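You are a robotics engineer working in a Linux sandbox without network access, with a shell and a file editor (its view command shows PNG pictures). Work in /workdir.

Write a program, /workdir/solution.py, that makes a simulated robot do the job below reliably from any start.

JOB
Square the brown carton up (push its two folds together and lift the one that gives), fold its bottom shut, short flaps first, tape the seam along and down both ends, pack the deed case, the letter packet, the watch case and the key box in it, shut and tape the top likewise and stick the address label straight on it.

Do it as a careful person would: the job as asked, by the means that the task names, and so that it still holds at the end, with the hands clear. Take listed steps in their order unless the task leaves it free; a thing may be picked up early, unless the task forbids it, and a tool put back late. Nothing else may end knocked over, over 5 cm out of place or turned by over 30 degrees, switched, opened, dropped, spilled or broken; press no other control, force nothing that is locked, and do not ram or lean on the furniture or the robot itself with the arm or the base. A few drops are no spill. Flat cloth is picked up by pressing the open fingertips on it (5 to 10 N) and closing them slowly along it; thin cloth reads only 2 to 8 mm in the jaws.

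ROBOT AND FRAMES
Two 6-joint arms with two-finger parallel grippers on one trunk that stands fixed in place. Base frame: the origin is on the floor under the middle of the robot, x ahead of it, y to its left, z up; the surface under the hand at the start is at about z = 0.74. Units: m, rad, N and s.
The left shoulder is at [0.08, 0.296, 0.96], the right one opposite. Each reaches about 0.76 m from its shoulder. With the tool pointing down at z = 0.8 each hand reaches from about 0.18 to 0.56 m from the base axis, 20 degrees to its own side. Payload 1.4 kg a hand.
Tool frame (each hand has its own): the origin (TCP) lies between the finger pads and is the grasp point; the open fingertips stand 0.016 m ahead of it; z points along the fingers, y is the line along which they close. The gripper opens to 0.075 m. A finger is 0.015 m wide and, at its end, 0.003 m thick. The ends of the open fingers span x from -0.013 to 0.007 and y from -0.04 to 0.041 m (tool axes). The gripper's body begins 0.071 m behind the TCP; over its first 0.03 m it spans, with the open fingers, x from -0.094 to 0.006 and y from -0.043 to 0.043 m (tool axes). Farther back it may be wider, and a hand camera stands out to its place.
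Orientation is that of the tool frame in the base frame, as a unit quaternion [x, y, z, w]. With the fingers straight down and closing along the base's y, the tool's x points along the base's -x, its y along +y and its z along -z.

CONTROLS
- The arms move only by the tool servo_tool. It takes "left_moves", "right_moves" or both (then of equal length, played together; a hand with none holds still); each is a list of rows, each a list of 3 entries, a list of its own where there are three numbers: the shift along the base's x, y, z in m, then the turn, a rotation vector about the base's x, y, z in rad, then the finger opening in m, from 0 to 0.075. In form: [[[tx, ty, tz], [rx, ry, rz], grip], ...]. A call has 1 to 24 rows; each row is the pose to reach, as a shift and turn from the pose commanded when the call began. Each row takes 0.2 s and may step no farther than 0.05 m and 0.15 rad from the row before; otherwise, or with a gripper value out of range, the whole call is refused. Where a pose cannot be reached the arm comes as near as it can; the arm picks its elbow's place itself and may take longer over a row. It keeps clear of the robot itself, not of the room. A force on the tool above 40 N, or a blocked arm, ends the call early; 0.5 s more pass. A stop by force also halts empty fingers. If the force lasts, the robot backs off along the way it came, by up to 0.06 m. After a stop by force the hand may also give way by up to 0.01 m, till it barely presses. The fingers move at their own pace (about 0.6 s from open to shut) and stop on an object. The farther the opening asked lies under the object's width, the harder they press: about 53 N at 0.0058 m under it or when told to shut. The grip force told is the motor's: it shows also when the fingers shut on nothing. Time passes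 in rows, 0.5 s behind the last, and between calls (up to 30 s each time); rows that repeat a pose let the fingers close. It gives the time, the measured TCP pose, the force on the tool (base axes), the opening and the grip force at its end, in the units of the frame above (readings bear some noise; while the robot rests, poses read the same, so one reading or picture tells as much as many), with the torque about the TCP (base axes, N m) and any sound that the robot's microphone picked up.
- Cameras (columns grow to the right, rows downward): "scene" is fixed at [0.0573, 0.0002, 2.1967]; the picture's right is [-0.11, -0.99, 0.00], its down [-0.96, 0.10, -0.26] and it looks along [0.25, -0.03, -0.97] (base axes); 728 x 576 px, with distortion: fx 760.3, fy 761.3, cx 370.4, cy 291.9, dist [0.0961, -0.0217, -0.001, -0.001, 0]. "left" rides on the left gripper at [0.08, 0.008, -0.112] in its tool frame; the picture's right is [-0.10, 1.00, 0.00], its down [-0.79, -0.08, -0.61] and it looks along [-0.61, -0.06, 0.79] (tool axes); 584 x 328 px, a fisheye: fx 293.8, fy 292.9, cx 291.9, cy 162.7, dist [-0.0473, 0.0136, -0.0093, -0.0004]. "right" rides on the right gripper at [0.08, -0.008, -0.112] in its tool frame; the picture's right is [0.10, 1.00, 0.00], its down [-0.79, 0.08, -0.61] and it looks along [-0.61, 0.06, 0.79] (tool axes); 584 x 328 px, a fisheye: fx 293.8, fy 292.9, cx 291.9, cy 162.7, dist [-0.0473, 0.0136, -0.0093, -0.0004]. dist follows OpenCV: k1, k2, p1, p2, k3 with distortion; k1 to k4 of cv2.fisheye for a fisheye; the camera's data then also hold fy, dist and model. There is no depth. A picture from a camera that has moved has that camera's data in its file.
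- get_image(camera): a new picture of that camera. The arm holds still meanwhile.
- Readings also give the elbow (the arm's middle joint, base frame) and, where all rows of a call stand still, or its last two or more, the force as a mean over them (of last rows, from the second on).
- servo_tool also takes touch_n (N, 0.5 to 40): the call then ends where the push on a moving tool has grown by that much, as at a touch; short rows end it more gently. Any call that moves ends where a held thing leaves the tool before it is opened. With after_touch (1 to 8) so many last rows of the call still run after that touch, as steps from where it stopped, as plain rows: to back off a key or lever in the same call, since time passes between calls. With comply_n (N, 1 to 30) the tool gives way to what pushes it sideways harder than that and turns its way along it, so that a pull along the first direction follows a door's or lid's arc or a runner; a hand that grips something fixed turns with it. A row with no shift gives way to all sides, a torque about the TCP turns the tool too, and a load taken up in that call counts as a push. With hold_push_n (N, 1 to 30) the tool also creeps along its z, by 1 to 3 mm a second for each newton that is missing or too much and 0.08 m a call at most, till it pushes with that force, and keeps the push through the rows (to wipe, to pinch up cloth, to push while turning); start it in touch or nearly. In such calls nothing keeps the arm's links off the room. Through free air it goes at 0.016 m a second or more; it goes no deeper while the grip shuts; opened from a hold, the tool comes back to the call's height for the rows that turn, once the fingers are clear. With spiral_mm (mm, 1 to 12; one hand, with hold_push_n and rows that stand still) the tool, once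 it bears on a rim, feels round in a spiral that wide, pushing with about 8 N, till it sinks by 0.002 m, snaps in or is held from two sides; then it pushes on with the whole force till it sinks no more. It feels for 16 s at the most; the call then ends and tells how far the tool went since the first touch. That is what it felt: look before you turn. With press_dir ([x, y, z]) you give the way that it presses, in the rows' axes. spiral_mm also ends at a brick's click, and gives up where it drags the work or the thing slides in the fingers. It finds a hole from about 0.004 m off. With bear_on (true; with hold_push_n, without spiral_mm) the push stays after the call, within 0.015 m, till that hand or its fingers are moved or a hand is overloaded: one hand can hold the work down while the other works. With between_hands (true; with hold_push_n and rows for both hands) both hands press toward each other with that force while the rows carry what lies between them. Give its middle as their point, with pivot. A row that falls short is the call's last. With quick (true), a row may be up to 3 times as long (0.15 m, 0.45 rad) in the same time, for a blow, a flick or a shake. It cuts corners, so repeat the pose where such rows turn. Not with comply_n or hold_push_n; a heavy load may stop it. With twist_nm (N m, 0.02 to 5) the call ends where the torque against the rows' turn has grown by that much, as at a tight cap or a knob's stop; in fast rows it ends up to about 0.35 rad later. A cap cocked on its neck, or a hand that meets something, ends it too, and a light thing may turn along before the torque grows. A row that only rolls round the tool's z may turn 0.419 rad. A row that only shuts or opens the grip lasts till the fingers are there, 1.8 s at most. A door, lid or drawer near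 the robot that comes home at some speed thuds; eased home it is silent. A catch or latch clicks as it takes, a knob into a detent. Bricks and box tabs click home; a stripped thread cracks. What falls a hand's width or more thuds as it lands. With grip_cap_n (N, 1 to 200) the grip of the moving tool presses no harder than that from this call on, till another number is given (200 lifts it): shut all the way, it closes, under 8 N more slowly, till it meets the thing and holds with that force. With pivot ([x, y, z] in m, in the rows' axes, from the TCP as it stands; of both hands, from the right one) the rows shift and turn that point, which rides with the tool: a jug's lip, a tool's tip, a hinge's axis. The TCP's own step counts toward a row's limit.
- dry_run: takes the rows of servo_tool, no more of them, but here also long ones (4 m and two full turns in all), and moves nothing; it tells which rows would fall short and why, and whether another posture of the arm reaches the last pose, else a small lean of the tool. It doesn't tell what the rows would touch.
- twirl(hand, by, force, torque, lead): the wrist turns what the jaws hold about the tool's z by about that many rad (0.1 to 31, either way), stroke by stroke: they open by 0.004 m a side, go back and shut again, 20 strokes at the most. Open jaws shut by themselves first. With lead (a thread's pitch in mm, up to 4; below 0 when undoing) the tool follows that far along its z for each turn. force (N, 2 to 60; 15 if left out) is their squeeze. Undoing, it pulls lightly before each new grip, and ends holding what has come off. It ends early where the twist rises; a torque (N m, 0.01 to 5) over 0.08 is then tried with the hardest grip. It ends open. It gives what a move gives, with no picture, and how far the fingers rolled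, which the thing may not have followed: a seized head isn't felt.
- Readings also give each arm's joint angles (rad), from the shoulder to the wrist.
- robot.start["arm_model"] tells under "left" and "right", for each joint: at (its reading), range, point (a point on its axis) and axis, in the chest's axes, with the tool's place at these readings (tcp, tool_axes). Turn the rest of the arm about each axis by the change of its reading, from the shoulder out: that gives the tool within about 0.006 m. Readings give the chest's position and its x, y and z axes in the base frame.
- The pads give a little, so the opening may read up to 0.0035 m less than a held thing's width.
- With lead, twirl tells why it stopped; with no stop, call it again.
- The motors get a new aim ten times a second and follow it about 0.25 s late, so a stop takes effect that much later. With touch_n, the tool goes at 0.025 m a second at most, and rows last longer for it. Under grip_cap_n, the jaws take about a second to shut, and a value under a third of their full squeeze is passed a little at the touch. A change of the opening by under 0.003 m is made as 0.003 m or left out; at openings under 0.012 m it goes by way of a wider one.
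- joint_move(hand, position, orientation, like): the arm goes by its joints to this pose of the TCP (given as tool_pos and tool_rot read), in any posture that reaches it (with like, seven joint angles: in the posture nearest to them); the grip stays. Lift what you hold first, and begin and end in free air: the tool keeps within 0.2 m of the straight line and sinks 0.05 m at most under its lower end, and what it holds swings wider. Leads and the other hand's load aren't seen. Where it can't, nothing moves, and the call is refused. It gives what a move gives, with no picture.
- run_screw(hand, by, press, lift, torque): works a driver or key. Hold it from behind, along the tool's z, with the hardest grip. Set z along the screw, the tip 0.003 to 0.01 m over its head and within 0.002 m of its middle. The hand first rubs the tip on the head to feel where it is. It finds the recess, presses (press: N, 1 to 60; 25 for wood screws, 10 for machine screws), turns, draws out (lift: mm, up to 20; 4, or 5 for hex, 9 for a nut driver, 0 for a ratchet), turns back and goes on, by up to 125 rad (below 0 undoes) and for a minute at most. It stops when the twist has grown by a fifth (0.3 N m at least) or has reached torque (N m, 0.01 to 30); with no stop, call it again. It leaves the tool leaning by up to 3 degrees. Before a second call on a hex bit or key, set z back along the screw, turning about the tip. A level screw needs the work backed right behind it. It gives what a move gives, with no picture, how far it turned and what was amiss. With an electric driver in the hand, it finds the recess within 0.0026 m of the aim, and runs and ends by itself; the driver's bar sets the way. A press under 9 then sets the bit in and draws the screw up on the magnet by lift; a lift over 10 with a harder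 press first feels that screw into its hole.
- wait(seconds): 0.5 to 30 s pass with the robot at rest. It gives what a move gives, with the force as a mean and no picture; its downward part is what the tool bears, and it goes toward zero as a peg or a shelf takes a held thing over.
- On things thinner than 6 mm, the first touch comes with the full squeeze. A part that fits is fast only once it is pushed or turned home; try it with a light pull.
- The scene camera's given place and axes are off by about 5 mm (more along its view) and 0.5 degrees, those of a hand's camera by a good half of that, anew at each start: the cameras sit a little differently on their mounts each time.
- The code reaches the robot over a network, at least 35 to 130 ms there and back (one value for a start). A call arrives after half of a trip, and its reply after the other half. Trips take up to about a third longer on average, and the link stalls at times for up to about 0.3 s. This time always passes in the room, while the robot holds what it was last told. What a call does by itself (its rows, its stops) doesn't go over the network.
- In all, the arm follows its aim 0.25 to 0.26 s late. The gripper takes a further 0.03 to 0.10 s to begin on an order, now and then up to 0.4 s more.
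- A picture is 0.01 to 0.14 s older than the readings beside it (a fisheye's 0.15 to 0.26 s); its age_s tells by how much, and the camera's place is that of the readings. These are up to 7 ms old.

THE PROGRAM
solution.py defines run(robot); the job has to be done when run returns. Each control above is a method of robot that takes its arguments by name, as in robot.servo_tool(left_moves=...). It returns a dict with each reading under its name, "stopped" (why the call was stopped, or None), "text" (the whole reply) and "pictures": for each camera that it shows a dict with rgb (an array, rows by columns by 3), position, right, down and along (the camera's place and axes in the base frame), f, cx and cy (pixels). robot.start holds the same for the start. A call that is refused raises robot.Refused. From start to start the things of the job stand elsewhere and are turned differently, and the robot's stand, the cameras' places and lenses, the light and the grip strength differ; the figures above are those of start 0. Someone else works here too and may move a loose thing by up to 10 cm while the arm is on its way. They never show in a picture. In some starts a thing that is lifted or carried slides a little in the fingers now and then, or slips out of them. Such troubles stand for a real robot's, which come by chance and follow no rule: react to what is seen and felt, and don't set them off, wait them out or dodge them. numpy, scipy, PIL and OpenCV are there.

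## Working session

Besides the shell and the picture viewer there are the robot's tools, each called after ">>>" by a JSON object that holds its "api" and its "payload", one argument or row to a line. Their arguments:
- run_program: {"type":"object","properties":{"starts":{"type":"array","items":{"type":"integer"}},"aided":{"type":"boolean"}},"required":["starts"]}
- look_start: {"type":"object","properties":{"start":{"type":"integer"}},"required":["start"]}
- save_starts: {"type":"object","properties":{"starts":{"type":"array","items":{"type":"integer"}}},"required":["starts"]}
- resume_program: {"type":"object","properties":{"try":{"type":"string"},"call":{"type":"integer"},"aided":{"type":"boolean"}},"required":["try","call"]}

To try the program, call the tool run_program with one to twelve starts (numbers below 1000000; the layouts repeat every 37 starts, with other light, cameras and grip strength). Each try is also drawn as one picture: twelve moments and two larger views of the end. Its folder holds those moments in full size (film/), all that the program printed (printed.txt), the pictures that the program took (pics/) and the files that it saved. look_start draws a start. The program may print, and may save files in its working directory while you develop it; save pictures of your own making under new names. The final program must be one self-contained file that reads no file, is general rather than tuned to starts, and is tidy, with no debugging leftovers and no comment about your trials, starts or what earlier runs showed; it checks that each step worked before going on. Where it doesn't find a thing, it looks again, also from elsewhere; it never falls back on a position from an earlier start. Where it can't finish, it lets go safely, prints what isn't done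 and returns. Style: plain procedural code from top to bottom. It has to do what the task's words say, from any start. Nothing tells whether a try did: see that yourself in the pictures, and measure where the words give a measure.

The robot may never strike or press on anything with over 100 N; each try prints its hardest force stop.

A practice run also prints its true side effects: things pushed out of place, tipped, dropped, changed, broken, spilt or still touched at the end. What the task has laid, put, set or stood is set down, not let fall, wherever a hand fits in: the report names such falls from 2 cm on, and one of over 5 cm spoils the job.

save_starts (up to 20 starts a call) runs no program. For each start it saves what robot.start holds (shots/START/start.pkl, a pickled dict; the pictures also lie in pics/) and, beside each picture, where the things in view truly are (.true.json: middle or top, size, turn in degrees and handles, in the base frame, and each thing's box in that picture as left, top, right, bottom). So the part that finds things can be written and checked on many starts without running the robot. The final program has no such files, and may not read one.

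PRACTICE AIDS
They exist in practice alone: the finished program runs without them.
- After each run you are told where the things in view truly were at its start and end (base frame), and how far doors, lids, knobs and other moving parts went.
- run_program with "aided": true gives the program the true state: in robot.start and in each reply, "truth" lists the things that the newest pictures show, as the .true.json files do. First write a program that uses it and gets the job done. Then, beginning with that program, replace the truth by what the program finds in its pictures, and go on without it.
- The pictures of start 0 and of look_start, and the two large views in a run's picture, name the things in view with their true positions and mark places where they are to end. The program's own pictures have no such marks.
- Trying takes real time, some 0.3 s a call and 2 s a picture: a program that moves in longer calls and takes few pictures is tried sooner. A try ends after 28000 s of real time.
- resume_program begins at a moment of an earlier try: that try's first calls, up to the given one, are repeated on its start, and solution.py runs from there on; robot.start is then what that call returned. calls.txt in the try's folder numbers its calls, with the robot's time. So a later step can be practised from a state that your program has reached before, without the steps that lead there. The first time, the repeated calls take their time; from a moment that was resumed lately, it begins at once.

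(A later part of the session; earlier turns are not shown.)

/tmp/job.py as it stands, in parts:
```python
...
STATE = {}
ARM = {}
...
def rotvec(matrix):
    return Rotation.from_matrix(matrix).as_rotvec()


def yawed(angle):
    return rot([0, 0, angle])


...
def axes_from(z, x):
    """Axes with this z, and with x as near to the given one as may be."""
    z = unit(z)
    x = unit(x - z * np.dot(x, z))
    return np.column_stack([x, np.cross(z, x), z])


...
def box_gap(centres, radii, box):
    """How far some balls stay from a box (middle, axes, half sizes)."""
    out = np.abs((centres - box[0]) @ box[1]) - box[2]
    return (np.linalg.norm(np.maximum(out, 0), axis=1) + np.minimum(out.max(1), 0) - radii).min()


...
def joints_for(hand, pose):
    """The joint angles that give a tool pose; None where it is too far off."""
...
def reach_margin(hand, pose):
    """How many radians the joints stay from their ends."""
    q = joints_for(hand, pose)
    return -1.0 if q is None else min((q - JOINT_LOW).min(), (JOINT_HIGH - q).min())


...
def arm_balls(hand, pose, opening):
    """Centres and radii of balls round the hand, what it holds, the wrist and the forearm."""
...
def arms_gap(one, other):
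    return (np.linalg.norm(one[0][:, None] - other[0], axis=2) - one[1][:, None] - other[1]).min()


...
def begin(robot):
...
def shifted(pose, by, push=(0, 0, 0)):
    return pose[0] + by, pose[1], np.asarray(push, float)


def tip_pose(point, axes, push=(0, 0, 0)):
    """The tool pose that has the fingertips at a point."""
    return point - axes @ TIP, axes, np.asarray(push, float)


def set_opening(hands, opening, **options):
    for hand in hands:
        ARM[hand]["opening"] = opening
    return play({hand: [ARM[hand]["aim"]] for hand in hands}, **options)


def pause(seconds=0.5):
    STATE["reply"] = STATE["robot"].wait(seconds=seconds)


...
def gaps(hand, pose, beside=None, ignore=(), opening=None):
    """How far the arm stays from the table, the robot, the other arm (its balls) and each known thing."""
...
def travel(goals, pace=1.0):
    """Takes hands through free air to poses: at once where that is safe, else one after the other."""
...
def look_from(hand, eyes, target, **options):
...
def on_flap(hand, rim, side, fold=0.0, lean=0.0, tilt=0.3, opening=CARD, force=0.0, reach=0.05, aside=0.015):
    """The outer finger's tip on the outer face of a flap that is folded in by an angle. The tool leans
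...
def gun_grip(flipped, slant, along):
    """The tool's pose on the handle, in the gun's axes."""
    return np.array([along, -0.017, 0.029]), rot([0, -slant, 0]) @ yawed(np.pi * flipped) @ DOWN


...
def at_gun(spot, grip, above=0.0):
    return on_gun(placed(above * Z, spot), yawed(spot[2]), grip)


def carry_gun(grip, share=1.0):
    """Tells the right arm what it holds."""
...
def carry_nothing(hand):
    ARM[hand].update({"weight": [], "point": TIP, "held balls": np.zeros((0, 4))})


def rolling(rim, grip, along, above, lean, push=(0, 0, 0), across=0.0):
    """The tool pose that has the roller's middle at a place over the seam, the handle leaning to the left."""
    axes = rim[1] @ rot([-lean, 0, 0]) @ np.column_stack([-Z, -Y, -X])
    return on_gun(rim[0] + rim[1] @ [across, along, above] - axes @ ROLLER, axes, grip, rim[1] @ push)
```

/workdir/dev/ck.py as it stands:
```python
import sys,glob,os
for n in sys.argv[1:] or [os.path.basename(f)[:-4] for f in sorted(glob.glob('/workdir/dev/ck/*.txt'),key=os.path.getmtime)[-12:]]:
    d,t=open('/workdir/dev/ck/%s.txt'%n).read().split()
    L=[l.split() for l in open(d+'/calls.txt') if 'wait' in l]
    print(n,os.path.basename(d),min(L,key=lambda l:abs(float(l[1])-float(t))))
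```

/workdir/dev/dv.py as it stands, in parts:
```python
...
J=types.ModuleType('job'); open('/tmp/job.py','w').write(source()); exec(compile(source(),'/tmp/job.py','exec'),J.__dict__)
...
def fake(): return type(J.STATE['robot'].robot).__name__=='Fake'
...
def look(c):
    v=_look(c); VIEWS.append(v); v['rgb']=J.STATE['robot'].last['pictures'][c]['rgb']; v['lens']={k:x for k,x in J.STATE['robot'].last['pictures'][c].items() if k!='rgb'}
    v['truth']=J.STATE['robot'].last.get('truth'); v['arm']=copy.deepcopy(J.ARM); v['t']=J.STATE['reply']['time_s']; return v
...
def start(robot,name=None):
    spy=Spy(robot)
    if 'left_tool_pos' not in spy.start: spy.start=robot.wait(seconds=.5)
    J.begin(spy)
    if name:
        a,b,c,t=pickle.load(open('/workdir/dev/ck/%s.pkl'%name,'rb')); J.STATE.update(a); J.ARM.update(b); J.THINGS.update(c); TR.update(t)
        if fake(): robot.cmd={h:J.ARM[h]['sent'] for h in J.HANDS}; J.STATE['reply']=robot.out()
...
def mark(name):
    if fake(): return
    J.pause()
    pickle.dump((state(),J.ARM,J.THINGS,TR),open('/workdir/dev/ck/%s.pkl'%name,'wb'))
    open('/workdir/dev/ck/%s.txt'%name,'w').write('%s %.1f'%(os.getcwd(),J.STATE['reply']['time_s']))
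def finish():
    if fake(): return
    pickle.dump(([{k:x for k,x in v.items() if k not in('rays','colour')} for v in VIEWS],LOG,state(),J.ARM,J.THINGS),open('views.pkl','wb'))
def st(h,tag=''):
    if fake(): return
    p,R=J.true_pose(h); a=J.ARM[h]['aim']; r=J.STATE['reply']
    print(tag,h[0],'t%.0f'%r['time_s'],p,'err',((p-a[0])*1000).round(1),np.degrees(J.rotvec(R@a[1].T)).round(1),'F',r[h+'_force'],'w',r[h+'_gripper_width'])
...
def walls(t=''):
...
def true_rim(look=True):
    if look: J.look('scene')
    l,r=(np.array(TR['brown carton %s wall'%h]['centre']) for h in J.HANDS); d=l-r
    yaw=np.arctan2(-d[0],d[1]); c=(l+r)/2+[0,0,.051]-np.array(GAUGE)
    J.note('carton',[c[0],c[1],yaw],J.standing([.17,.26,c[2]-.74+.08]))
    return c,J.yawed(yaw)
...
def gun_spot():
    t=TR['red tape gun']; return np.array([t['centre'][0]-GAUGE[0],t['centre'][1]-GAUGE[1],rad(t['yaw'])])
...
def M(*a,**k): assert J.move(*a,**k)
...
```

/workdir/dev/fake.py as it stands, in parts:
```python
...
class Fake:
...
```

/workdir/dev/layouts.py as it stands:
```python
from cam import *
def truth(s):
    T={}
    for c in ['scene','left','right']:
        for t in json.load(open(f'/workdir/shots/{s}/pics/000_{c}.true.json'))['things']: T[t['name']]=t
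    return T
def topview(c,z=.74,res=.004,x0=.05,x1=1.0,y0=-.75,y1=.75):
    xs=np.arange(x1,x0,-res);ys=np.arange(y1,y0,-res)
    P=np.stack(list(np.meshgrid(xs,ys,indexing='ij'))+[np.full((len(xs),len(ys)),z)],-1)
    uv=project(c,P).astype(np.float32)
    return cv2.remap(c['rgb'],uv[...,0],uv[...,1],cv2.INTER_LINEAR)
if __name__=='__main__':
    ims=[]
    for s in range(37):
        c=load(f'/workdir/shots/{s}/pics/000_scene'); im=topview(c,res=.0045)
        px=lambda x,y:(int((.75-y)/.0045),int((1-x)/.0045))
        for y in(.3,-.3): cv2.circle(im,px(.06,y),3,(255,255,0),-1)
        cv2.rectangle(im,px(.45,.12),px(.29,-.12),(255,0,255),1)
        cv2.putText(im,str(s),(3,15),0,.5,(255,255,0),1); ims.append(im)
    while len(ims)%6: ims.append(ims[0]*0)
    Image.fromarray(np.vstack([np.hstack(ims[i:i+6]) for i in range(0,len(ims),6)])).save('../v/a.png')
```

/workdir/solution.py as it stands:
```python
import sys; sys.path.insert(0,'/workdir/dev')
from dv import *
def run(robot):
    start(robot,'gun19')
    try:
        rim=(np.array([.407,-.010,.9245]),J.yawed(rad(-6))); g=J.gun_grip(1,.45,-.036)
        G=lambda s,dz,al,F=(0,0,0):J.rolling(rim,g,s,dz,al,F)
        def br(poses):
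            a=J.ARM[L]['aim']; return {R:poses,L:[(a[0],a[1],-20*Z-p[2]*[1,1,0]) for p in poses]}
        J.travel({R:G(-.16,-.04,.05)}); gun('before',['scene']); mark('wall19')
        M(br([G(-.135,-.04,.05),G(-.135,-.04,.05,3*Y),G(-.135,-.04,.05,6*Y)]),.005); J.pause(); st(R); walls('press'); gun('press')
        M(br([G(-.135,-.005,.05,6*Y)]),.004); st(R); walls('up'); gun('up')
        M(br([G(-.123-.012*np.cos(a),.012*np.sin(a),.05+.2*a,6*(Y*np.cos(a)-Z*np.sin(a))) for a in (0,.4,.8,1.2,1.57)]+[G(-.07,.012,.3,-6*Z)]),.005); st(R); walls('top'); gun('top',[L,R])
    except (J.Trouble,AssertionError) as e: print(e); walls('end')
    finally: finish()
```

View /workdir/v/a.png

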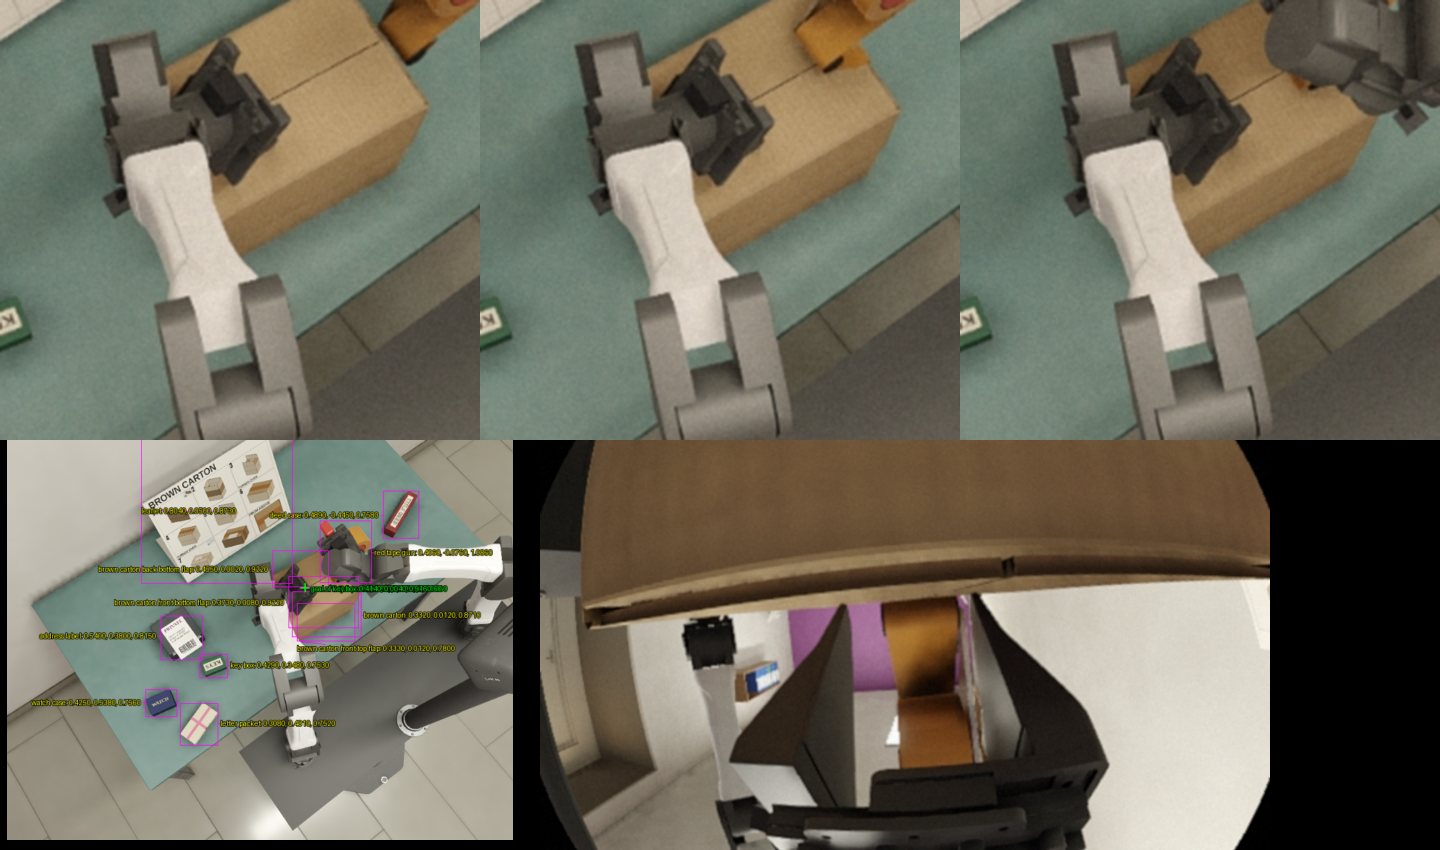

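```bash
cd /workdir; cat > /tmp/s.py <<'E'
import sys; sys.path.insert(0,'/workdir/dev')
from dv import *
import fake as F
J.begin(F.Fake(19))
import itertools
for beta in (.2,.45):
 g=J.gun_grip(1,beta,-.036); J.carry_gun(g)
 for cx,cy,yaw in ((.47,-.11,10),(.44,-.08,5),(.48,-.14,0)):
  for zt in (.9245,.847):
    rim=(np.array([cx,cy,zt]),J.yawed(rad(yaw)))
    GP=[J.rolling(rim,g,*a) for a in ((-.02,.012,.1),(.05,.012,.1),(.12,.012,.1),(.18,.012,0),(.18,-.03,-.3))]
    GB=[J.arm_balls(R,p,.022) for p in GP]; box=(rim[0]-.051*Z,rim[1],np.array([.083,.123,.051]))
    res=[]
    for x,y,az,tilt,roll in itertools.product((-.065,.065),(.1,.05),np.arange(0,6.28,.3),(.6,.9,1.1),np.arange(4)*np.pi/2):
        o=np.array([np.cos(az),np.sin(az),0]); A=rim[1]@J.axes_from(-Z*np.cos(tilt)-o*np.sin(tilt),o)@J.yawed(roll)
        p=J.tip_pose(rim[0]+rim[1]@[x,y,0],A); m=J.reach_margin(L,p)
        if m<.1: continue
        B=J.arm_balls(L,p,0)
        if J.box_gap(B[0][6:],B[1][6:],box)<0 or J.box_gap(*B,J.MOUNTING_PLATE)<.005: continue
        res.append((round(min(J.arms_gap(B,b) for b in GB),3),x,y,round(deg(az)),tilt,round(deg(roll)),round(m,2)))
    print(beta,cx,cy,yaw,zt,np.round([J.reach_margin(R,p) for p in GP],1),[tuple(map(float,r)) for r in sorted(res)[::-1][:2]])
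E
python /tmp/s.py
```

```text
0.2 0.47 -0.11 10 0.9245 [1.  1.  0.9 0.8 1. ] [(0.027, 0.065, 0.1, 69.0, 1.1, 180.0, 0.38), (0.023, 0.065, 0.1, 69.0, 0.9, 180.0, 0.34)]
0.2 0.47 -0.11 10 0.847 [0.8 0.9 0.9 0.8 0.8] [(0.027, 0.065, 0.1, 69.0, 1.1, 180.0, 0.38), (0.023, 0.065, 0.1, 69.0, 0.9, 180.0, 0.37)]
0.2 0.44 -0.08 5 0.9245 [1.  0.8 0.7 0.6 0.8] [(0.027, 0.065, 0.1, 69.0, 1.1, 180.0, 0.17), (0.023, 0.065, 0.1, 69.0, 0.9, 180.0, 0.18)]
0.2 0.44 -0.08 5 0.847 [0.8 0.8 0.7 0.6 0.8] [(0.027, 0.065, 0.1, 69.0, 1.1, 180.0, 0.38), (0.023, 0.065, 0.1, 69.0, 0.9, 180.0, 0.42)]
0.2 0.48 -0.14 0 0.9245 [1.  0.9 0.7 0.7 0.9] [(-0.0, -0.065, 0.1, 120.0, 1.1, 270.0, 0.74), (-0.002, -0.065, 0.05, 172.0, 1.1, 90.0, 0.69)]
0.2 0.48 -0.14 0 0.847 [0.8 0.9 0.7 0.7 0.9] [(-0.0, -0.065, 0.1, 120.0, 1.1, 270.0, 0.74), (-0.002, -0.065, 0.05, 172.0, 1.1, 90.0, 0.69)]
0.45 0.47 -0.11 10 0.9245 [1.2 1.1 0.9 0.9 1.2] [(0.027, 0.065, 0.1, 69.0, 1.1, 180.0, 0.38), (0.023, 0.065, 0.1, 69.0, 0.9, 180.0, 0.34)]
0.45 0.47 -0.11 10 0.847 [1.  1.1 0.9 0.9 1. ] [(0.027, 0.065, 0.1, 69.0, 1.1, 180.0, 0.38), (0.023, 0.065, 0.1, 69.0, 0.9, 180.0, 0.37)]
0.45 0.44 -0.08 5 0.9245 [1.  0.9 0.8 0.7 1. ] [(0.027, 0.065, 0.1, 69.0, 1.1, 180.0, 0.17), (0.023, 0.065, 0.1, 69.0, 0.9, 180.0, 0.18)]
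0.45 0.44 -0.08 5 0.847 [1.  0.9 0.8 0.8 1. ] [(0.027, 0.065, 0.1, 69.0, 1.1, 180.0, 0.38), (0.023, 0.065, 0.1, 69.0, 0.9, 180.0, 0.42)]
0.45 0.48 -0.14 0 0.9245 [1.1 0.9 0.8 0.8 1.1] [(0.015, -0.065, 0.05, 189.0, 1.1, 90.0, 0.5), (0.011, -0.065, 0.05, 172.0, 1.1, 90.0, 0.69)]
0.45 0.48 -0.14 0 0.847 [1.1 0.9 0.8 0.8 1. ] [(0.015, -0.065, 0.05, 189.0, 1.1, 90.0, 0.5), (0.011, -0.065, 0.05, 172.0, 1.1, 90.0, 0.69)]
```

```bash
cd /workdir; cat > solution.py <<'E'
import sys; sys.path.insert(0,'/workdir/dev')
from dv import *
def run(robot):
    start(robot,'gun19')
    try:
        def astride(rim,y,F,tilt=1.):
            return J.tip_pose(rim[0]+rim[1]@[0,y,.0005],rim[1]@J.axes_from(-Z*np.cos(tilt)-Y*np.sin(tilt),Y),-F*Z)
        rim=(np.array([.46,-.10,.9245]),J.yawed(rad(10))); g=J.gun_grip(1,.45,-.036)
        M({L:[astride(rim,.04,13)]},.008); walls('slid'); st(L)
        if not fake(): rim=true_rim(False); rim[0][2]=.9245; print(rim[0],deg(J.rotvec(rim[1])))
        G=lambda s,dz,al,F=(0,0,0):J.rolling(rim,g,s,dz,al,F)
        M({L:[astride(rim,.1,13)]},.008); walls('slid'); st(L)
        if not fake(): rim=true_rim(False); rim[0][2]=.9245; print(rim[0],deg(J.rotvec(rim[1])))
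        def br(poses):
            a=J.ARM[L]['aim']; return {R:poses,L:[(a[0],a[1],-20*Z-p[2]*[1,1,0]) for p in poses]}
        J.travel({R:G(-.16,-.04,.05)}); J.STATE['rim']=rim; mark('wall19')
        M(br([G(-.135,-.04,.05),G(-.135,-.04,.05,1.5*Y),G(-.135,-.04,.05,3*Y)]),.005); J.pause(); st(R)
        M(br([G(-.135,-.015,.05,3*Y),G(-.135,0,.05,1*Y),G(-.132,.01,.05),G(-.12,.012,.1,-3*Z),G(-.11,.012,.1,-8*Z),G(0,.012,.1,-8*Z)]),.005); st(R); walls('top'); mark('half19')
        for al in (-.2,-.5,-.7,-.9,-1.1):
            M({R:[G(0,.012,al,-8*Z)]},.01,.06); st(R,str(al)); J.look('scene')
        M({R:[G(.01,.06,-.9)]},.005); st(R); J.look('scene'); M({R:[G(0,.1,-.9)]},.005); J.look('scene')
    except (J.Trouble,AssertionError) as e: print(e); walls('end')
    finally: finish()
E
python dev/fake.py 19
```

```text
time 36.099999999999994
```

>>> {"api": "resume_program", "payload": {
  "try": "057_start19",
  "call": 166,
  "aided": true
}}

```text
start 19: the program ran to its end; ended at 288 s after 26 calls; force stops 0; side effects: cp carton back bottom is still touched; cp carton front bottom is still touched; cp gun is still touched; picture: runs/059_start19/film.png
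truly, at the start (base frame, m): brown carton middle [0.45, 0.122, 0.742], turned -94.0 degrees; deed case middle [0.489, -0.445, 0.758], turned 113.0 degrees; brown carton inside top [0.405, 0.125, 0.823], turned -94.0 degrees; letter packet middle [0.308, 0.481, 0.752], turned 110.0 degrees; watch case middle [0.425, 0.538, 0.756], turned -101.0 degrees; key box middle [0.429, 0.348, 0.753], turned 77.0 degrees; address label middle [0.54, 0.38, 0.815], turned -90.0 degrees; brown carton back bottom flap middle [0.348, -0.031, 0.751], turned to 0.0 degrees (shut 90.0, open 0.0); brown carton front bottom flap middle [0.359, 0.128, 0.742], turned to 0.0 degrees (shut 90.0, open 0.0); brown carton back wall middle [0.439, -0.037, 0.751], turned to 178.0 degrees (shut 90.0, open 0.0); brown carton left bottom flap middle [0.365, 0.168, 0.748], turned to 0.0 degrees (shut 90.0, open 0.0); brown carton left wall middle [0.453, 0.162, 0.748], turned to 2.0 degrees (shut 90.0, open 0.0); label feeder middle [0.566, 0.38, 0.777], turned -90.0 degrees; brown carton back top flap middle [0.53, -0.043, 0.751], turned to 0.0 degrees (shut 90.0, open 0.0); brown carton left top flap middle [0.54, 0.157, 0.748], turned to 0.0 degrees (shut 90.0, open 0.0); brown carton front top flap middle [0.541, 0.116, 0.742], turned to 0.0 degrees (shut 90.0, open 0.0)
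truly, at the end (base frame, m): brown carton middle [0.336, -0.027, 0.871], turned -92.0 degrees; deed case middle [0.489, -0.445, 0.758], turned 113.0 degrees; brown carton inside top [0.418, -0.03, 0.916], turned -92.0 degrees; letter packet middle [0.308, 0.481, 0.752], turned 110.0 degrees; watch case middle [0.425, 0.538, 0.756], turned -101.0 degrees; key box middle [0.429, 0.348, 0.753], turned 77.0 degrees; address label middle [0.54, 0.38, 0.815], turned -90.0 degrees; brown carton left bottom flap middle [0.421, 0.051, 0.918], turned to 90.0 degrees (shut 90.0, open 0.0); red tape gun middle [0.423, -0.173, 1.082], turned 103.0 degrees; brown carton left wall middle [0.422, 0.092, 0.871], turned to 90.4 degrees (shut 90.0, open 0.0); brown carton back bottom flap middle [0.459, -0.03, 0.921], turned to 90.3 degrees (shut 90.0, open 0.0); brown carton front bottom flap middle [0.377, -0.029, 0.922], turned to 90.3 degrees (shut 90.0, open 0.0); brown carton back wall middle [0.5, -0.032, 0.871], turned to 89.6 degrees (shut 90.0, open 0.0); brown carton left top flap middle [0.422, 0.092, 0.783], turned to 0.0 degrees (shut 90.0, open 0.0); brown carton right bottom flap middle [0.415, -0.111, 0.918], turned to 90.0 degrees (shut 90.0, open 0.0); brown carton front top flap middle [0.339, -0.028, 0.78], turned to 5.0 degrees (shut 90.0, open 0.0)
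truly, parts that move: brown carton back bottom flap turns from 90 (shut) to 0 (open) degrees: 0 at the start, 0 to 90.3 on the way, 90.3 at the end; brown carton front bottom flap turns from 90 (shut) to 0 (open) degrees: 0 at the start, 0 to 90.3 on the way, 90.3 at the end; brown carton back wall turns from 90 (shut) to 0 (open) degrees: 178 at the start, 89.6 to 178 on the way, 89.6 at the end; brown carton left bottom flap turns from 90 (shut) to 0 (open) degrees: 0 at the start, 0 to 90 on the way, 90 at the end; brown carton left wall turns from 90 (shut) to 0 (open) degrees: 2 at the start, 2 to 90.4 on the way, 90.4 at the end; brown carton back top flap turns from 90 (shut) to 0 (open) degrees: 0 at the start, 0 to 0 on the way, 0 at the end; brown carton left top flap turns from 90 (shut) to 0 (open) degrees: 0 at the start, 0 to 0 on the way, 0 at the end; brown carton front top flap turns from 90 (shut) to 0 (open) degrees: 0 at the start, -0.3 to 5 on the way, 5 at the end
slid t248 [-1.4, 6.0, 17.0] [0.3, -0.2, -4.1] a [90.4] l[0.431, 0.092, 0.87] r[0.423, -0.152, 0.87] lb 90 rb 90 fb 90 bb 90
 l t248 [ 0.445 -0.045  0.93 ] err [-5.8  1.  -1.2] [-0.6  1.6 -1. ] F [-1.4, 6.0, 17.0] w 0.0503
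[ 0.42  -0.034  0.924] [ 0.     0.    -1.878]
slid t252 [-0.1, -1.0, 15.9] [-0.4, 0.1, -3.7] a [90.4] l[0.424, 0.092, 0.871] b[0.501, -0.032, 0.87] lb 90 rb 90 fb 90 bb 90 ft 4
 l t252 [0.421 0.079 0.931] err [-2.3 -2.4  0.3] [-1.1  1.1  0.1] F [-0.1, -1.0, 15.9] w 0.0501
[ 0.416 -0.034  0.924] [ 0.     0.    -0.235]
   NOTE t261 heard: rip
 r t262 [ 0.422 -0.194  1.066] err [ 1.3 -2.1  2.1] [-0.5 -0.6 -0.2] F [0.4, -3.4, -3.2] w 0.0217
   NOTE t267 heard: rip
   NOTE t272 heard: rip, rip, rip
 r t272 [ 0.419 -0.054  1.112] err [-2.2 -6.2 -4.9] [-3.4  1.  -0.2] F [-0.3, -0.7, 2.2] w 0.0217
top t272 [0.2, -0.2, 20.8] [-0.3, -0.7, 2.2] a [90.4] l[0.424, 0.092, 0.871] r[0.416, -0.151, 0.871] lb 90 fb 90 bb 90 ft 4
-0.2 r t275 [ 0.42  -0.107  1.1  ] err [-1.  -5.9 -4.8] [-3.   0.5 -0.4] F [0.0, 0.3, 4.8] w 0.0217
-0.5 r t277 [ 0.421 -0.152  1.074] err [-0.5 -4.2 -3.5] [-2.2  0.3 -0.3] F [2.0, 0.7, 3.3] w 0.0217
-0.7 r t278 [ 0.422 -0.177  1.047] err [ 1.  -3.6 -4.9] [-1.7  0.1 -0.1] F [0.5, -0.9, 2.4] w 0.0217
-0.9 r t280 [ 0.428 -0.196  1.036] err [ 7.  -3.1 14.1] [-2.8 -5.   0.1] F [-3.2, -2.3, 12.7] w 0.0219
-1.1 r t281 [ 0.433 -0.214  1.02 ] err [12.2 -7.3 30.9] [-1.6 -8.3 -2.1] F [-1.5, -6.1, 15.1] w 0.0219
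 r t285 [ 0.422 -0.182  1.075] err [1.5 1.4 5. ] [ 0.4 -1.2  0. ] F [-0.6, -0.9, -3.9] w 0.0217
   NOTE t288 heard: snap
```

```bash
cd /workdir; python dev/sheet.py last scene 3 2 340,130,580,350 2,4,6,7,8,9
```

```text
/workdir/runs/059_start19 6 (1440, 880)
```

View /workdir/v/a.png

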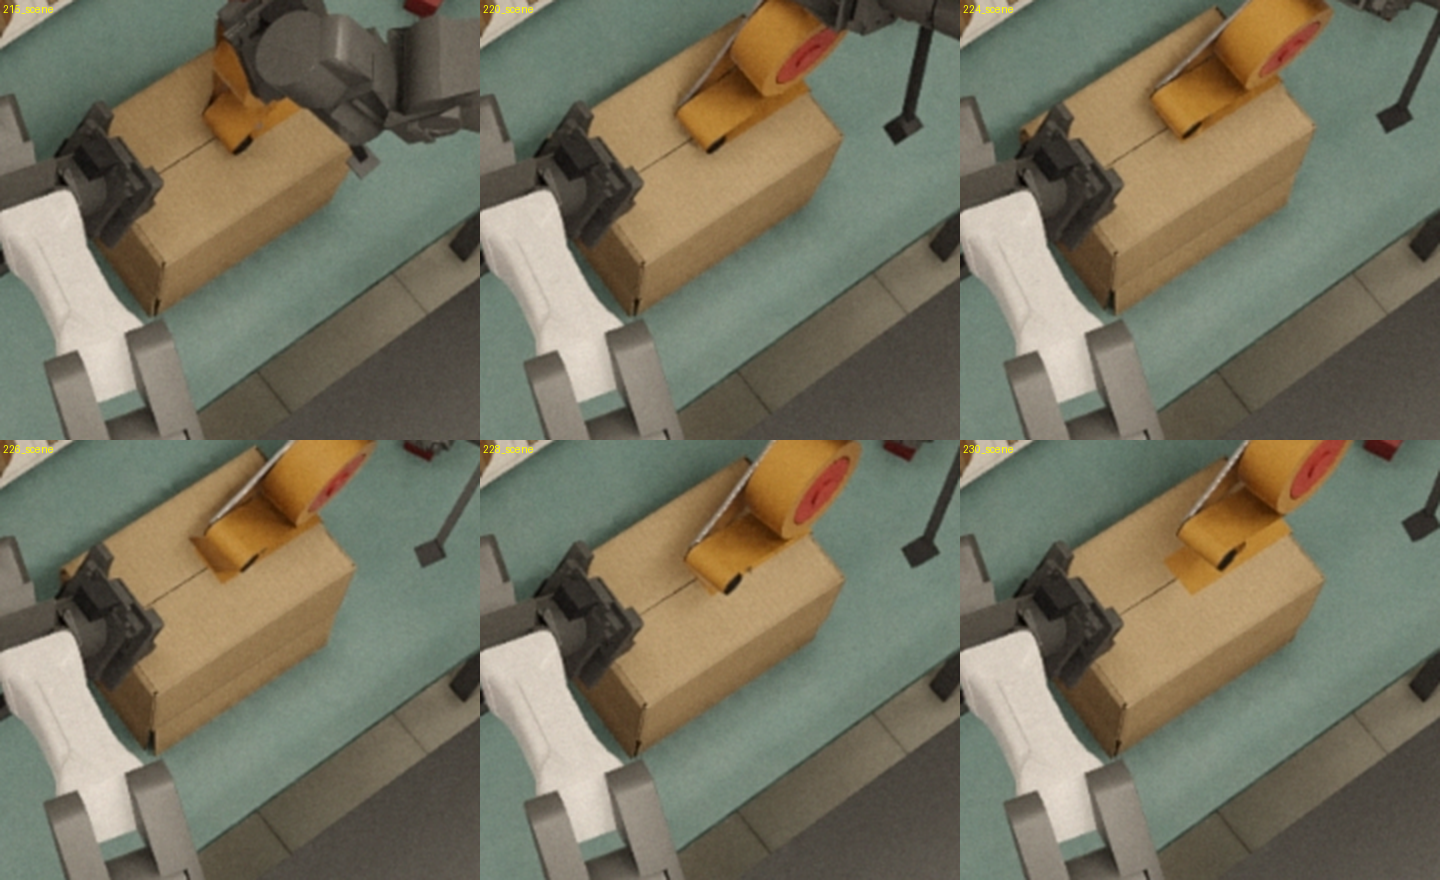

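```bash
cd /workdir; python dev/ck.py | tail -2; cat > solution.py <<'E'
import sys; sys.path.insert(0,'/workdir/dev')
from dv import *
def run(robot):
    start(robot,'half19')
    try:
        rim=J.STATE['rim']; g=J.gun_grip(1,.45,-.036); G=lambda s,dz,al,F=(0,0,0):J.rolling(rim,g,s,dz,al,F)
        M({L:[J.shifted(J.ARM[L]['aim'],.01*Z),J.shifted(J.ARM[L]['aim'],.04*Z+.1*Y)]})
        J.look_from(L,[(.24,.2,1.0),(.26,.24,1.02)],rim[0]+.03*Z,raised=.25)
        for dz in (.03,.06,.09,.12):
            M({R:[G(0,dz,.1)]},.005); st(R,str(dz)); J.look(L)
        walls()
        for s,dz,al in ((.05,.11,-.2),(.1,.07,-.2),(.11,.06,-.6),(.11,.06,-1.),(.13,.06,-1.)):
            M({R:[G(s,dz,al)]},.008,.06); st(R,str((s,dz,al))); J.look(L)
        walls()
    except (J.Trouble,AssertionError) as e: print(e); walls('end')
    finally: finish()
E
python dev/fake.py 19
```

```text
wall19 059_start19 ['172', '258.7', 's', 'wait']
half19 059_start19 ['178', '272.9', 's', 'wait']
time 22.499999999999996
```

>>> {"api": "resume_program", "payload": {
  "try": "059_start19",
  "call": 178,
  "aided": true
}}

```text
start 19: the program ran to its end; ended at 297 s after 24 calls; force stops 0; side effects: cp gun is still touched; picture: runs/060_start19/film.png
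truly, at the start (base frame, m): brown carton middle [0.45, 0.122, 0.742], turned -94.0 degrees; deed case middle [0.489, -0.445, 0.758], turned 113.0 degrees; brown carton inside top [0.405, 0.125, 0.823], turned -94.0 degrees; letter packet middle [0.308, 0.481, 0.752], turned 110.0 degrees; watch case middle [0.425, 0.538, 0.756], turned -101.0 degrees; key box middle [0.429, 0.348, 0.753], turned 77.0 degrees; address label middle [0.54, 0.38, 0.815], turned -90.0 degrees; brown carton back bottom flap middle [0.348, -0.031, 0.751], turned to 0.0 degrees (shut 90.0, open 0.0); brown carton front bottom flap middle [0.359, 0.128, 0.742], turned to 0.0 degrees (shut 90.0, open 0.0); brown carton back wall middle [0.439, -0.037, 0.751], turned to 178.0 degrees (shut 90.0, open 0.0); brown carton left bottom flap middle [0.365, 0.168, 0.748], turned to 0.0 degrees (shut 90.0, open 0.0); brown carton left wall middle [0.453, 0.162, 0.748], turned to 2.0 degrees (shut 90.0, open 0.0); label feeder middle [0.566, 0.38, 0.777], turned -90.0 degrees; brown carton back top flap middle [0.53, -0.043, 0.751], turned to 0.0 degrees (shut 90.0, open 0.0); brown carton left top flap middle [0.54, 0.157, 0.748], turned to 0.0 degrees (shut 90.0, open 0.0); brown carton front top flap middle [0.541, 0.116, 0.742], turned to 0.0 degrees (shut 90.0, open 0.0)
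truly, at the end (base frame, m): brown carton middle [0.326, -0.027, 0.871], turned -92.0 degrees; deed case middle [0.489, -0.445, 0.758], turned 113.0 degrees; brown carton inside top [0.408, -0.03, 0.916], turned -92.0 degrees; letter packet middle [0.308, 0.481, 0.752], turned 110.0 degrees; watch case middle [0.425, 0.538, 0.756], turned -101.0 degrees; key box middle [0.429, 0.348, 0.753], turned 77.0 degrees; address label middle [0.54, 0.38, 0.815], turned -90.0 degrees; red tape gun middle [0.427, -0.045, 1.024], turned 92.0 degrees; brown carton back bottom flap middle [0.449, -0.03, 0.922], turned to 90.3 degrees (shut 90.0, open 0.0); brown carton left bottom flap middle [0.411, 0.052, 0.918], turned to 90.0 degrees (shut 90.0, open 0.0); brown carton right bottom flap middle [0.405, -0.11, 0.918], turned to 90.0 degrees (shut 90.0, open 0.0); brown carton front bottom flap middle [0.367, -0.029, 0.922], turned to 90.3 degrees (shut 90.0, open 0.0); brown carton left wall middle [0.412, 0.092, 0.871], turned to 90.4 degrees (shut 90.0, open 0.0); brown carton back wall middle [0.49, -0.031, 0.871], turned to 89.6 degrees (shut 90.0, open 0.0); brown carton right wall middle [0.404, -0.151, 0.871], turned to 90.4 degrees (shut 90.0, open 0.0); brown carton left top flap middle [0.412, 0.092, 0.784], turned to 0.0 degrees (shut 90.0, open 0.0)
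truly, parts that move: brown carton back bottom flap turns from 90 (shut) to 0 (open) degrees: 0 at the start, 0 to 90.3 on the way, 90.3 at the end; brown carton front bottom flap turns from 90 (shut) to 0 (open) degrees: 0 at the start, 0 to 90.3 on the way, 90.3 at the end; brown carton back wall turns from 90 (shut) to 0 (open) degrees: 178 at the start, 89.6 to 178 on the way, 89.6 at the end; brown carton left bottom flap turns from 90 (shut) to 0 (open) degrees: 0 at the start, 0 to 90 on the way, 90 at the end; brown carton left wall turns from 90 (shut) to 0 (open) degrees: 2 at the start, 2 to 90.4 on the way, 90.4 at the end; brown carton back top flap turns from 90 (shut) to 0 (open) degrees: 0 at the start, 0 to 0 on the way, 0 at the end; brown carton left top flap turns from 90 (shut) to 0 (open) degrees: 0 at the start, 0 to 0 on the way, 0 at the end; brown carton front top flap turns from 90 (shut) to 0 (open) degrees: 0 at the start, -0.3 to 4.2 on the way, 1.8 at the end
0.03 r t280 [ 0.423 -0.048  1.137] err [1.6 0.4 2.1] [ 0.4 -0.3  0.1] F [-0.7, -1.1, -6.3] w 0.0217
0.06 r t282 [ 0.422 -0.048  1.167] err [ 0.8 -0.4  2.2] [ 0.5 -0.4  0.1] F [-0.2, -1.2, -5.3] w 0.0217
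0.09 r t284 [ 0.422 -0.048  1.196] err [0.9 0.2 1.7] [ 0.5 -0.2  0.2] F [-0.9, -0.4, -5.2] w 0.0217
   NOTE t286 heard: snap
0.12 r t286 [ 0.422 -0.047  1.226] err [0.7 0.7 1.5] [ 0.5 -0.2  0.2] F [-0.5, -1.3, -6.3] w 0.0217
 t286 [0.8, 1.2, -0.2] [-0.5, -1.3, -6.3] a [90.4] l[0.412, 0.092, 0.871] r[0.404, -0.151, 0.871] lb 90 rb 90 fb 90 bb 90 ft 2
(0.05, 0.11, -0.2) r t288 [ 0.423 -0.051  1.205] err [1.2 0.1 2.3] [ 0.2 -0.4  0.1] F [0.9, 1.5, -2.0] w 0.0217
(0.1, 0.07, -0.2) r t291 [ 0.422 -0.001  1.166] err [-0.   0.1  3.3] [ 0.4 -0.5  0.2] F [-0.1, -0.4, -4.9] w 0.0217
(0.11, 0.06, -0.6) r t293 [ 0.423 -0.05   1.117] err [1.4 0.9 3.9] [ 0.4 -0.6  0.1] F [0.2, 1.0, -3.3] w 0.0217
(0.11, 0.06, -1.0) r t296 [ 0.423 -0.089  1.058] err [1.4 2.3 4.3] [ 0.3 -0.8  0.2] F [0.7, 0.4, -2.5] w 0.0217
(0.13, 0.06, -1.0) r t297 [ 0.422 -0.07   1.058] err [1.1 0.8 4.5] [ 0.6 -0.8  0.1] F [-0.9, -0.9, -5.7] w 0.0217
 t297 [1.4, -0.5, 1.1] [-0.9, -0.9, -5.7] a [90.4] l[0.412, 0.092, 0.871] r[0.404, -0.151, 0.871] lb 90 rb 90 fb 90 bb 90 ft 2
```

```bash
cd /workdir; python dev/sheet.py last left 3 1.4 120,0,470,240
```

```text
/workdir/runs/060_start19 10 (1467, 1344)
```

View /workdir/v/a.png

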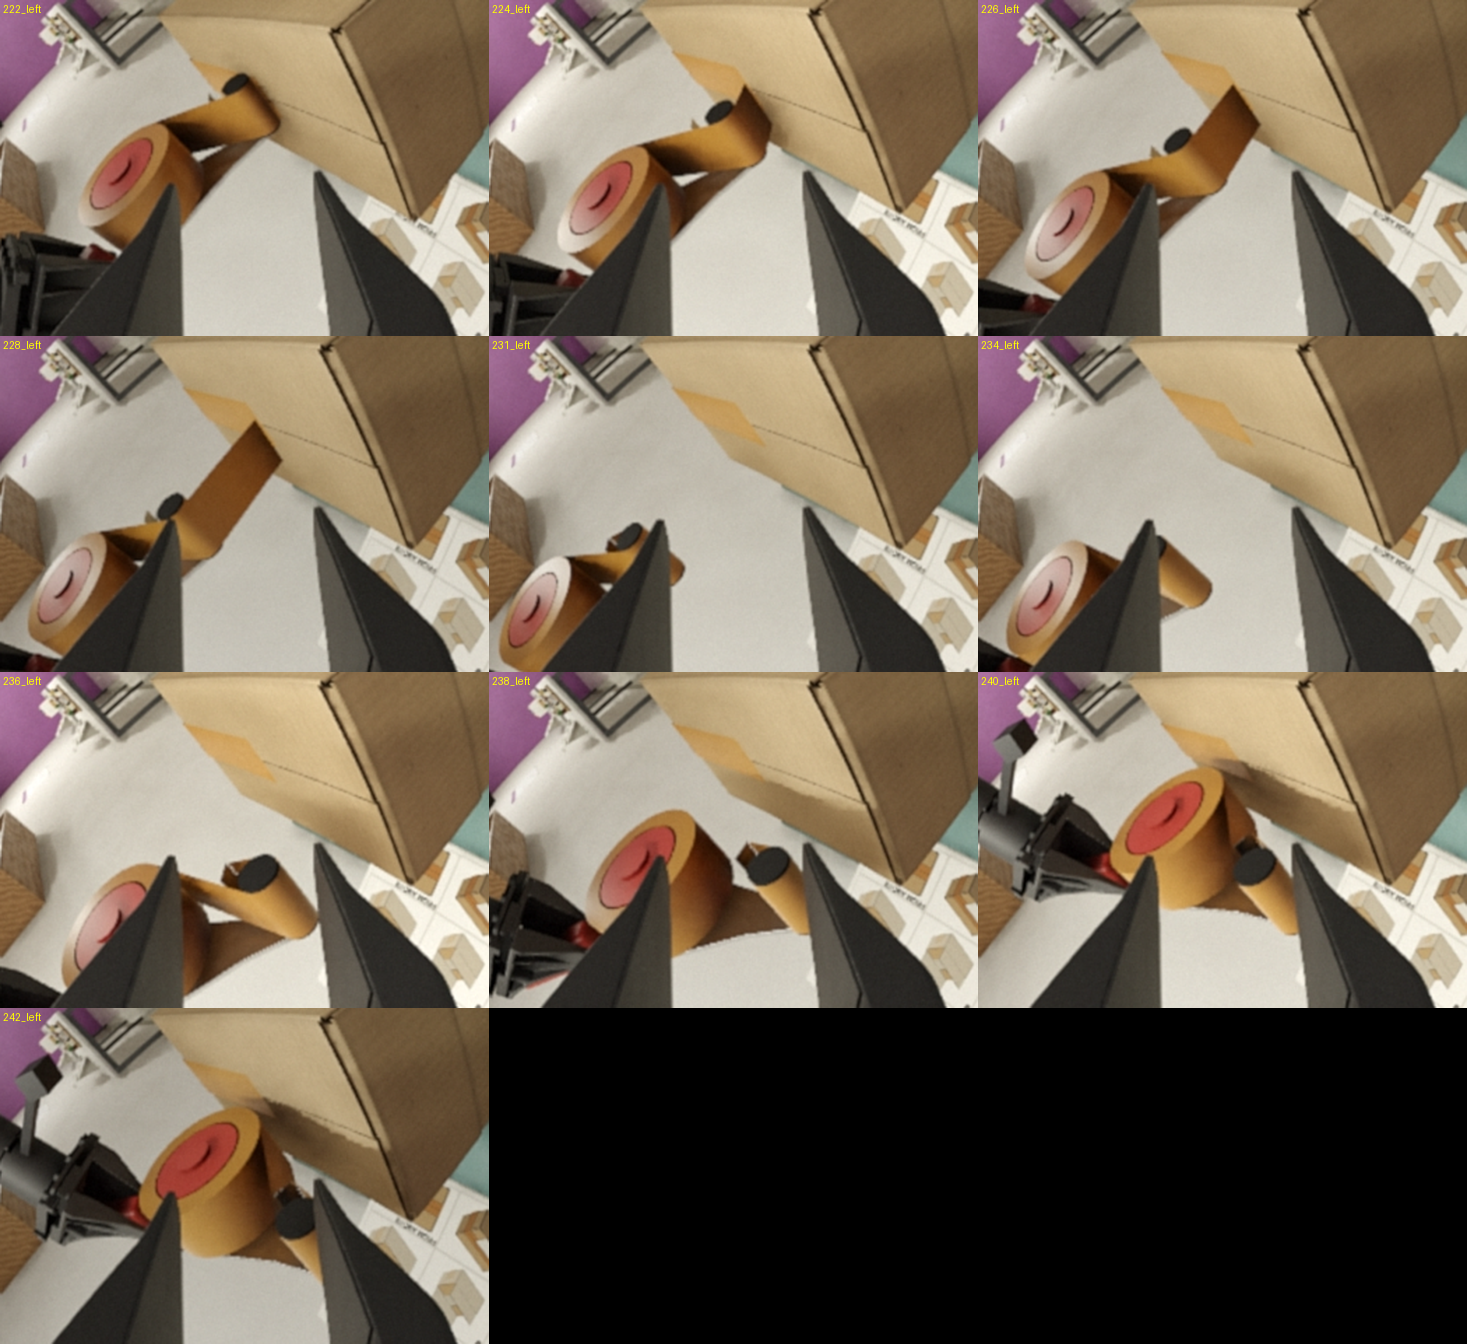

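```bash
cd /workdir; cat > /tmp/s.py <<'E'
import sys; sys.path.insert(0,'/workdir/dev')
from dv import *
import fake as F
J.begin(F.Fake(19))
import itertools
def score(beta,cx,cy,yaw,zt,alf=.85):
    g=J.gun_grip(1,beta,-.036); J.carry_gun(g); m=9
    rim=(np.array([cx,cy,zt]),J.yawed(rad(yaw)))
    for a in ((-.15,-.05,0),(-.135,.01,0),(0,.012,.1),(.12,.012,.5),(.14,.012,alf),(.15,-.05,alf)):
        p=J.rolling(rim,g,*a); q=J.joints_for(R,p)
        if q is None: return -1
        G=J.gaps(R,p,opening=.022)
        m=min(m,J.reach_margin(R,p),G[1]*10+.1,G[0]*10+.1,q[2]-.45)
    return m
for zt in (.9245,.847):
 for beta in (-.2,0,.2,.45):
  print(zt,beta,end=': ')
  for yaw in (-6,0,6,12):
    best=[(cy,round(score(beta,cx,cy,yaw,zt),2),cx) for cy in np.arange(-.16,.05,.01) for cx in np.arange(.36,.52,.02)]
    best=[b for b in best if b[1]>.15]
    print(yaw,np.round(max(best),2) if best else None,end=' ')
  print()
J.carry_nothing(R)
for zt in (.922,.845):
 for h in (R,L):
  for yaw in (-6,0,6,12):
   out=[]
   for cx in (.38,.41,.44,.47):
    ok=[cy for cy in np.arange(-.16,.12,.01) if min(J.reach_margin(h,J.on_flap(h,(np.array([cx,cy,zt]),J.yawed(rad(yaw))),X,f,-f,t,.003,0,r,a)) for f,t,r,a in ((0,1.15,.055,.145),(0,1.3,.01,.065),(.75,1.3,.01,.065)))>.04]
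    out.append('%.2f:%s'%(cx,'%.2f..%.2f'%(min(ok),max(ok)) if ok else '-'))
   print(zt,h,yaw,*out)
E
python /tmp/s.py
```

```text
0.9245 -0.2: -6 [-0.03  0.17  0.4 ] 0 [0.01 0.16 0.36] 6 [0.03 0.22 0.36] 12 [0.04 0.32 0.38] 
0.9245 0: -6 [-0.05  0.16  0.36] 0 [-0.03  0.21  0.36] 6 [0.   0.2  0.36] 12 [0.02 0.29 0.36] 
0.9245 0.2: -6 [-0.14  0.21  0.42] 0 [-0.1   0.18  0.38] 6 [-0.07  0.23  0.4 ] 12 [-0.04  0.27  0.4 ] 
0.9245 0.45: -6 None 0 None 6 None 12 [-0.14  0.3   0.44] 
0.847 -0.2: -6 None 0 None 6 None 12 None 
0.847 0: -6 [-0.07  0.18  0.44] 0 [-0.03  0.2   0.42] 6 [0.01 0.17 0.38] 12 [0.03 0.26 0.38] 
0.847 0.2: -6 [-0.11  0.18  0.42] 0 [-0.08  0.22  0.42] 6 [-0.04  0.2   0.38] 12 [-0.01  0.21  0.4 ] 
0.847 0.45: -6 None 0 None 6 [-0.14  0.26  0.42] 12 [-0.1   0.22  0.42] 
0.922 right -6 0.38:-0.08..0.12 0.41:-0.08..0.12 0.44:-0.07..0.12 0.47:-0.05..0.12
0.922 right 0 0.38:-0.04..0.12 0.41:-0.03..0.12 0.44:-0.01..0.12 0.47:0.02..0.12
0.922 right 6 0.38:0.00..0.12 0.41:0.03..0.12 0.44:0.07..0.12 0.47:-
0.922 right 12 0.38:0.07..0.12 0.41:- 0.44:- 0.47:-
0.922 left -6 0.38:-0.16..0.00 0.41:-0.16..-0.03 0.44:-0.16..-0.07 0.47:-
0.922 left 0 0.38:-0.16..0.04 0.41:-0.16..0.03 0.44:-0.16..0.01 0.47:-0.16..-0.02
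0.922 left 6 0.38:-0.16..0.08 0.41:-0.16..0.08 0.44:-0.16..0.07 0.47:-0.16..0.05
0.922 left 12 0.38:-0.16..0.12 0.41:-0.16..0.12 0.44:-0.16..0.11 0.47:-0.16..0.11
0.845 right -6 0.38:-0.11..0.12 0.41:-0.12..0.12 0.44:-0.11..0.12 0.47:-0.10..0.12
0.845 right 0 0.38:-0.08..0.12 0.41:-0.08..0.12 0.44:-0.06..0.12 0.47:-0.04..0.12
0.845 right 6 0.38:-0.05..0.12 0.41:-0.03..0.12 0.44:0.00..0.12 0.47:0.08..0.12
0.845 right 12 0.38:0.01..0.12 0.41:0.05..0.12 0.44:- 0.47:-
0.845 left -6 0.38:-0.16..0.05 0.41:-0.16..0.03 0.44:-0.16..0.00 0.47:-0.16..-0.08
0.845 left 0 0.38:-0.16..0.08 0.41:-0.16..0.08 0.44:-0.16..0.06 0.47:-0.16..0.04
0.845 left 6 0.38:-0.16..0.11 0.41:-0.16..0.12 0.44:-0.16..0.11 0.47:-0.16..0.10
0.845 left 12 0.38:-0.16..0.12 0.41:-0.16..0.12 0.44:-0.16..0.12 0.47:-0.16..0.12
```

```bash
cd /workdir; cat > solution.py <<'E'
import sys; sys.path.insert(0,'/workdir/dev')
from dv import *
def run(robot):
    start(robot,'staged19')
    try:
        s2=gun_spot(); g=J.gun_grip(1,-.1,-.04)
        J.travel({R:J.at_gun(s2,g,.1)}); M({R:[J.at_gun(s2,g)]},.02); J.set_opening([R],0); st(R); J.carry_gun(g)
        M({R:[J.at_gun(s2,g,.15)]},.02)
        def astride(rim,y,F,tilt=1.):
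            return J.tip_pose(rim[0]+rim[1]@[0,y,.0005],rim[1]@J.axes_from(-Z*np.cos(tilt)-Y*np.sin(tilt),Y),-F*Z)
        rim=(np.array([.46,-.10,.9245]),J.yawed(rad(10)))
        M({L:[astride(rim,.04,13)]},.008); walls('slid')
        rim=(np.array([.416,-.034,.9245]),J.yawed(rad(0)))
        M({L:[astride(rim,.1,13)]},.008); walls('slid')
        if not fake(): rim=true_rim(False); rim[0][2]=.9245; print(rim[0],deg(J.rotvec(rim[1])))
        J.STATE['rim']=rim
        G=lambda s,dz,al,F=(0,0,0):J.rolling(rim,g,s,dz,al,F)
        def br(poses):
            a=J.ARM[L]['aim']; return {R:poses,L:[(a[0],a[1],-15*Z-p[2]*[1,1,0]) for p in poses]}
        J.travel({R:G(-.16,-.05,.0)}); mark('wall19')
        M(br([G(-.135,-.05,.0),G(-.135,-.05,.0,1*Y)]),.005); st(R)
        M(br([G(-.135,-.05,.0,2*Y)]),.005); st(R)
        M(br([G(-.135,-.015,.0,2*Y),G(-.135,0,.05,1*Y),G(-.132,.01,.05),G(-.12,.012,.1,-3*Z),G(-.11,.012,.1,-8*Z),G(0,.012,.1,-8*Z)]),.005); st(R); mark('half19')
        M({L:[J.shifted(J.ARM[L]['aim'],.01*Z),J.shifted(J.ARM[L]['aim'],.04*Z+.1*Y)]})
        J.look_from(L,[(.36,.36,.9),(.36,.38,.95)],rim[0]+[0,.12,-.03],raised=.25)
        M({R:[G(.115,.012,.4,-6*Z),G(.125,.012,.6,-1*Z),G(.134,.008,.85)]},.008); st(R); J.look(L); mark('edge19')
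        for s,dz in ((.135,-.01),(.132,-.025),(.128,-.05)):
            M({R:[G(s,dz,.85)]},.004); st(R,str(dz)); J.look(L)
        for al in (.6,.35):
            M({R:[G(.128,-.05,al)]},.004,.05); st(R,str(al)); J.look(L)
        walls()
    except (J.Trouble,AssertionError) as e: print(e); walls('end')
    finally: finish()
E
python dev/fake.py 19
```

```text
   WARN {('r', 'arm'): (-0.007, 3, 4)}
   WARN {('r', 'arm'): (-0.014, 5, 7)}
   WARN {('r', 'arm'): (-0.011, 0, 12)}
time 57.900000000000006
```

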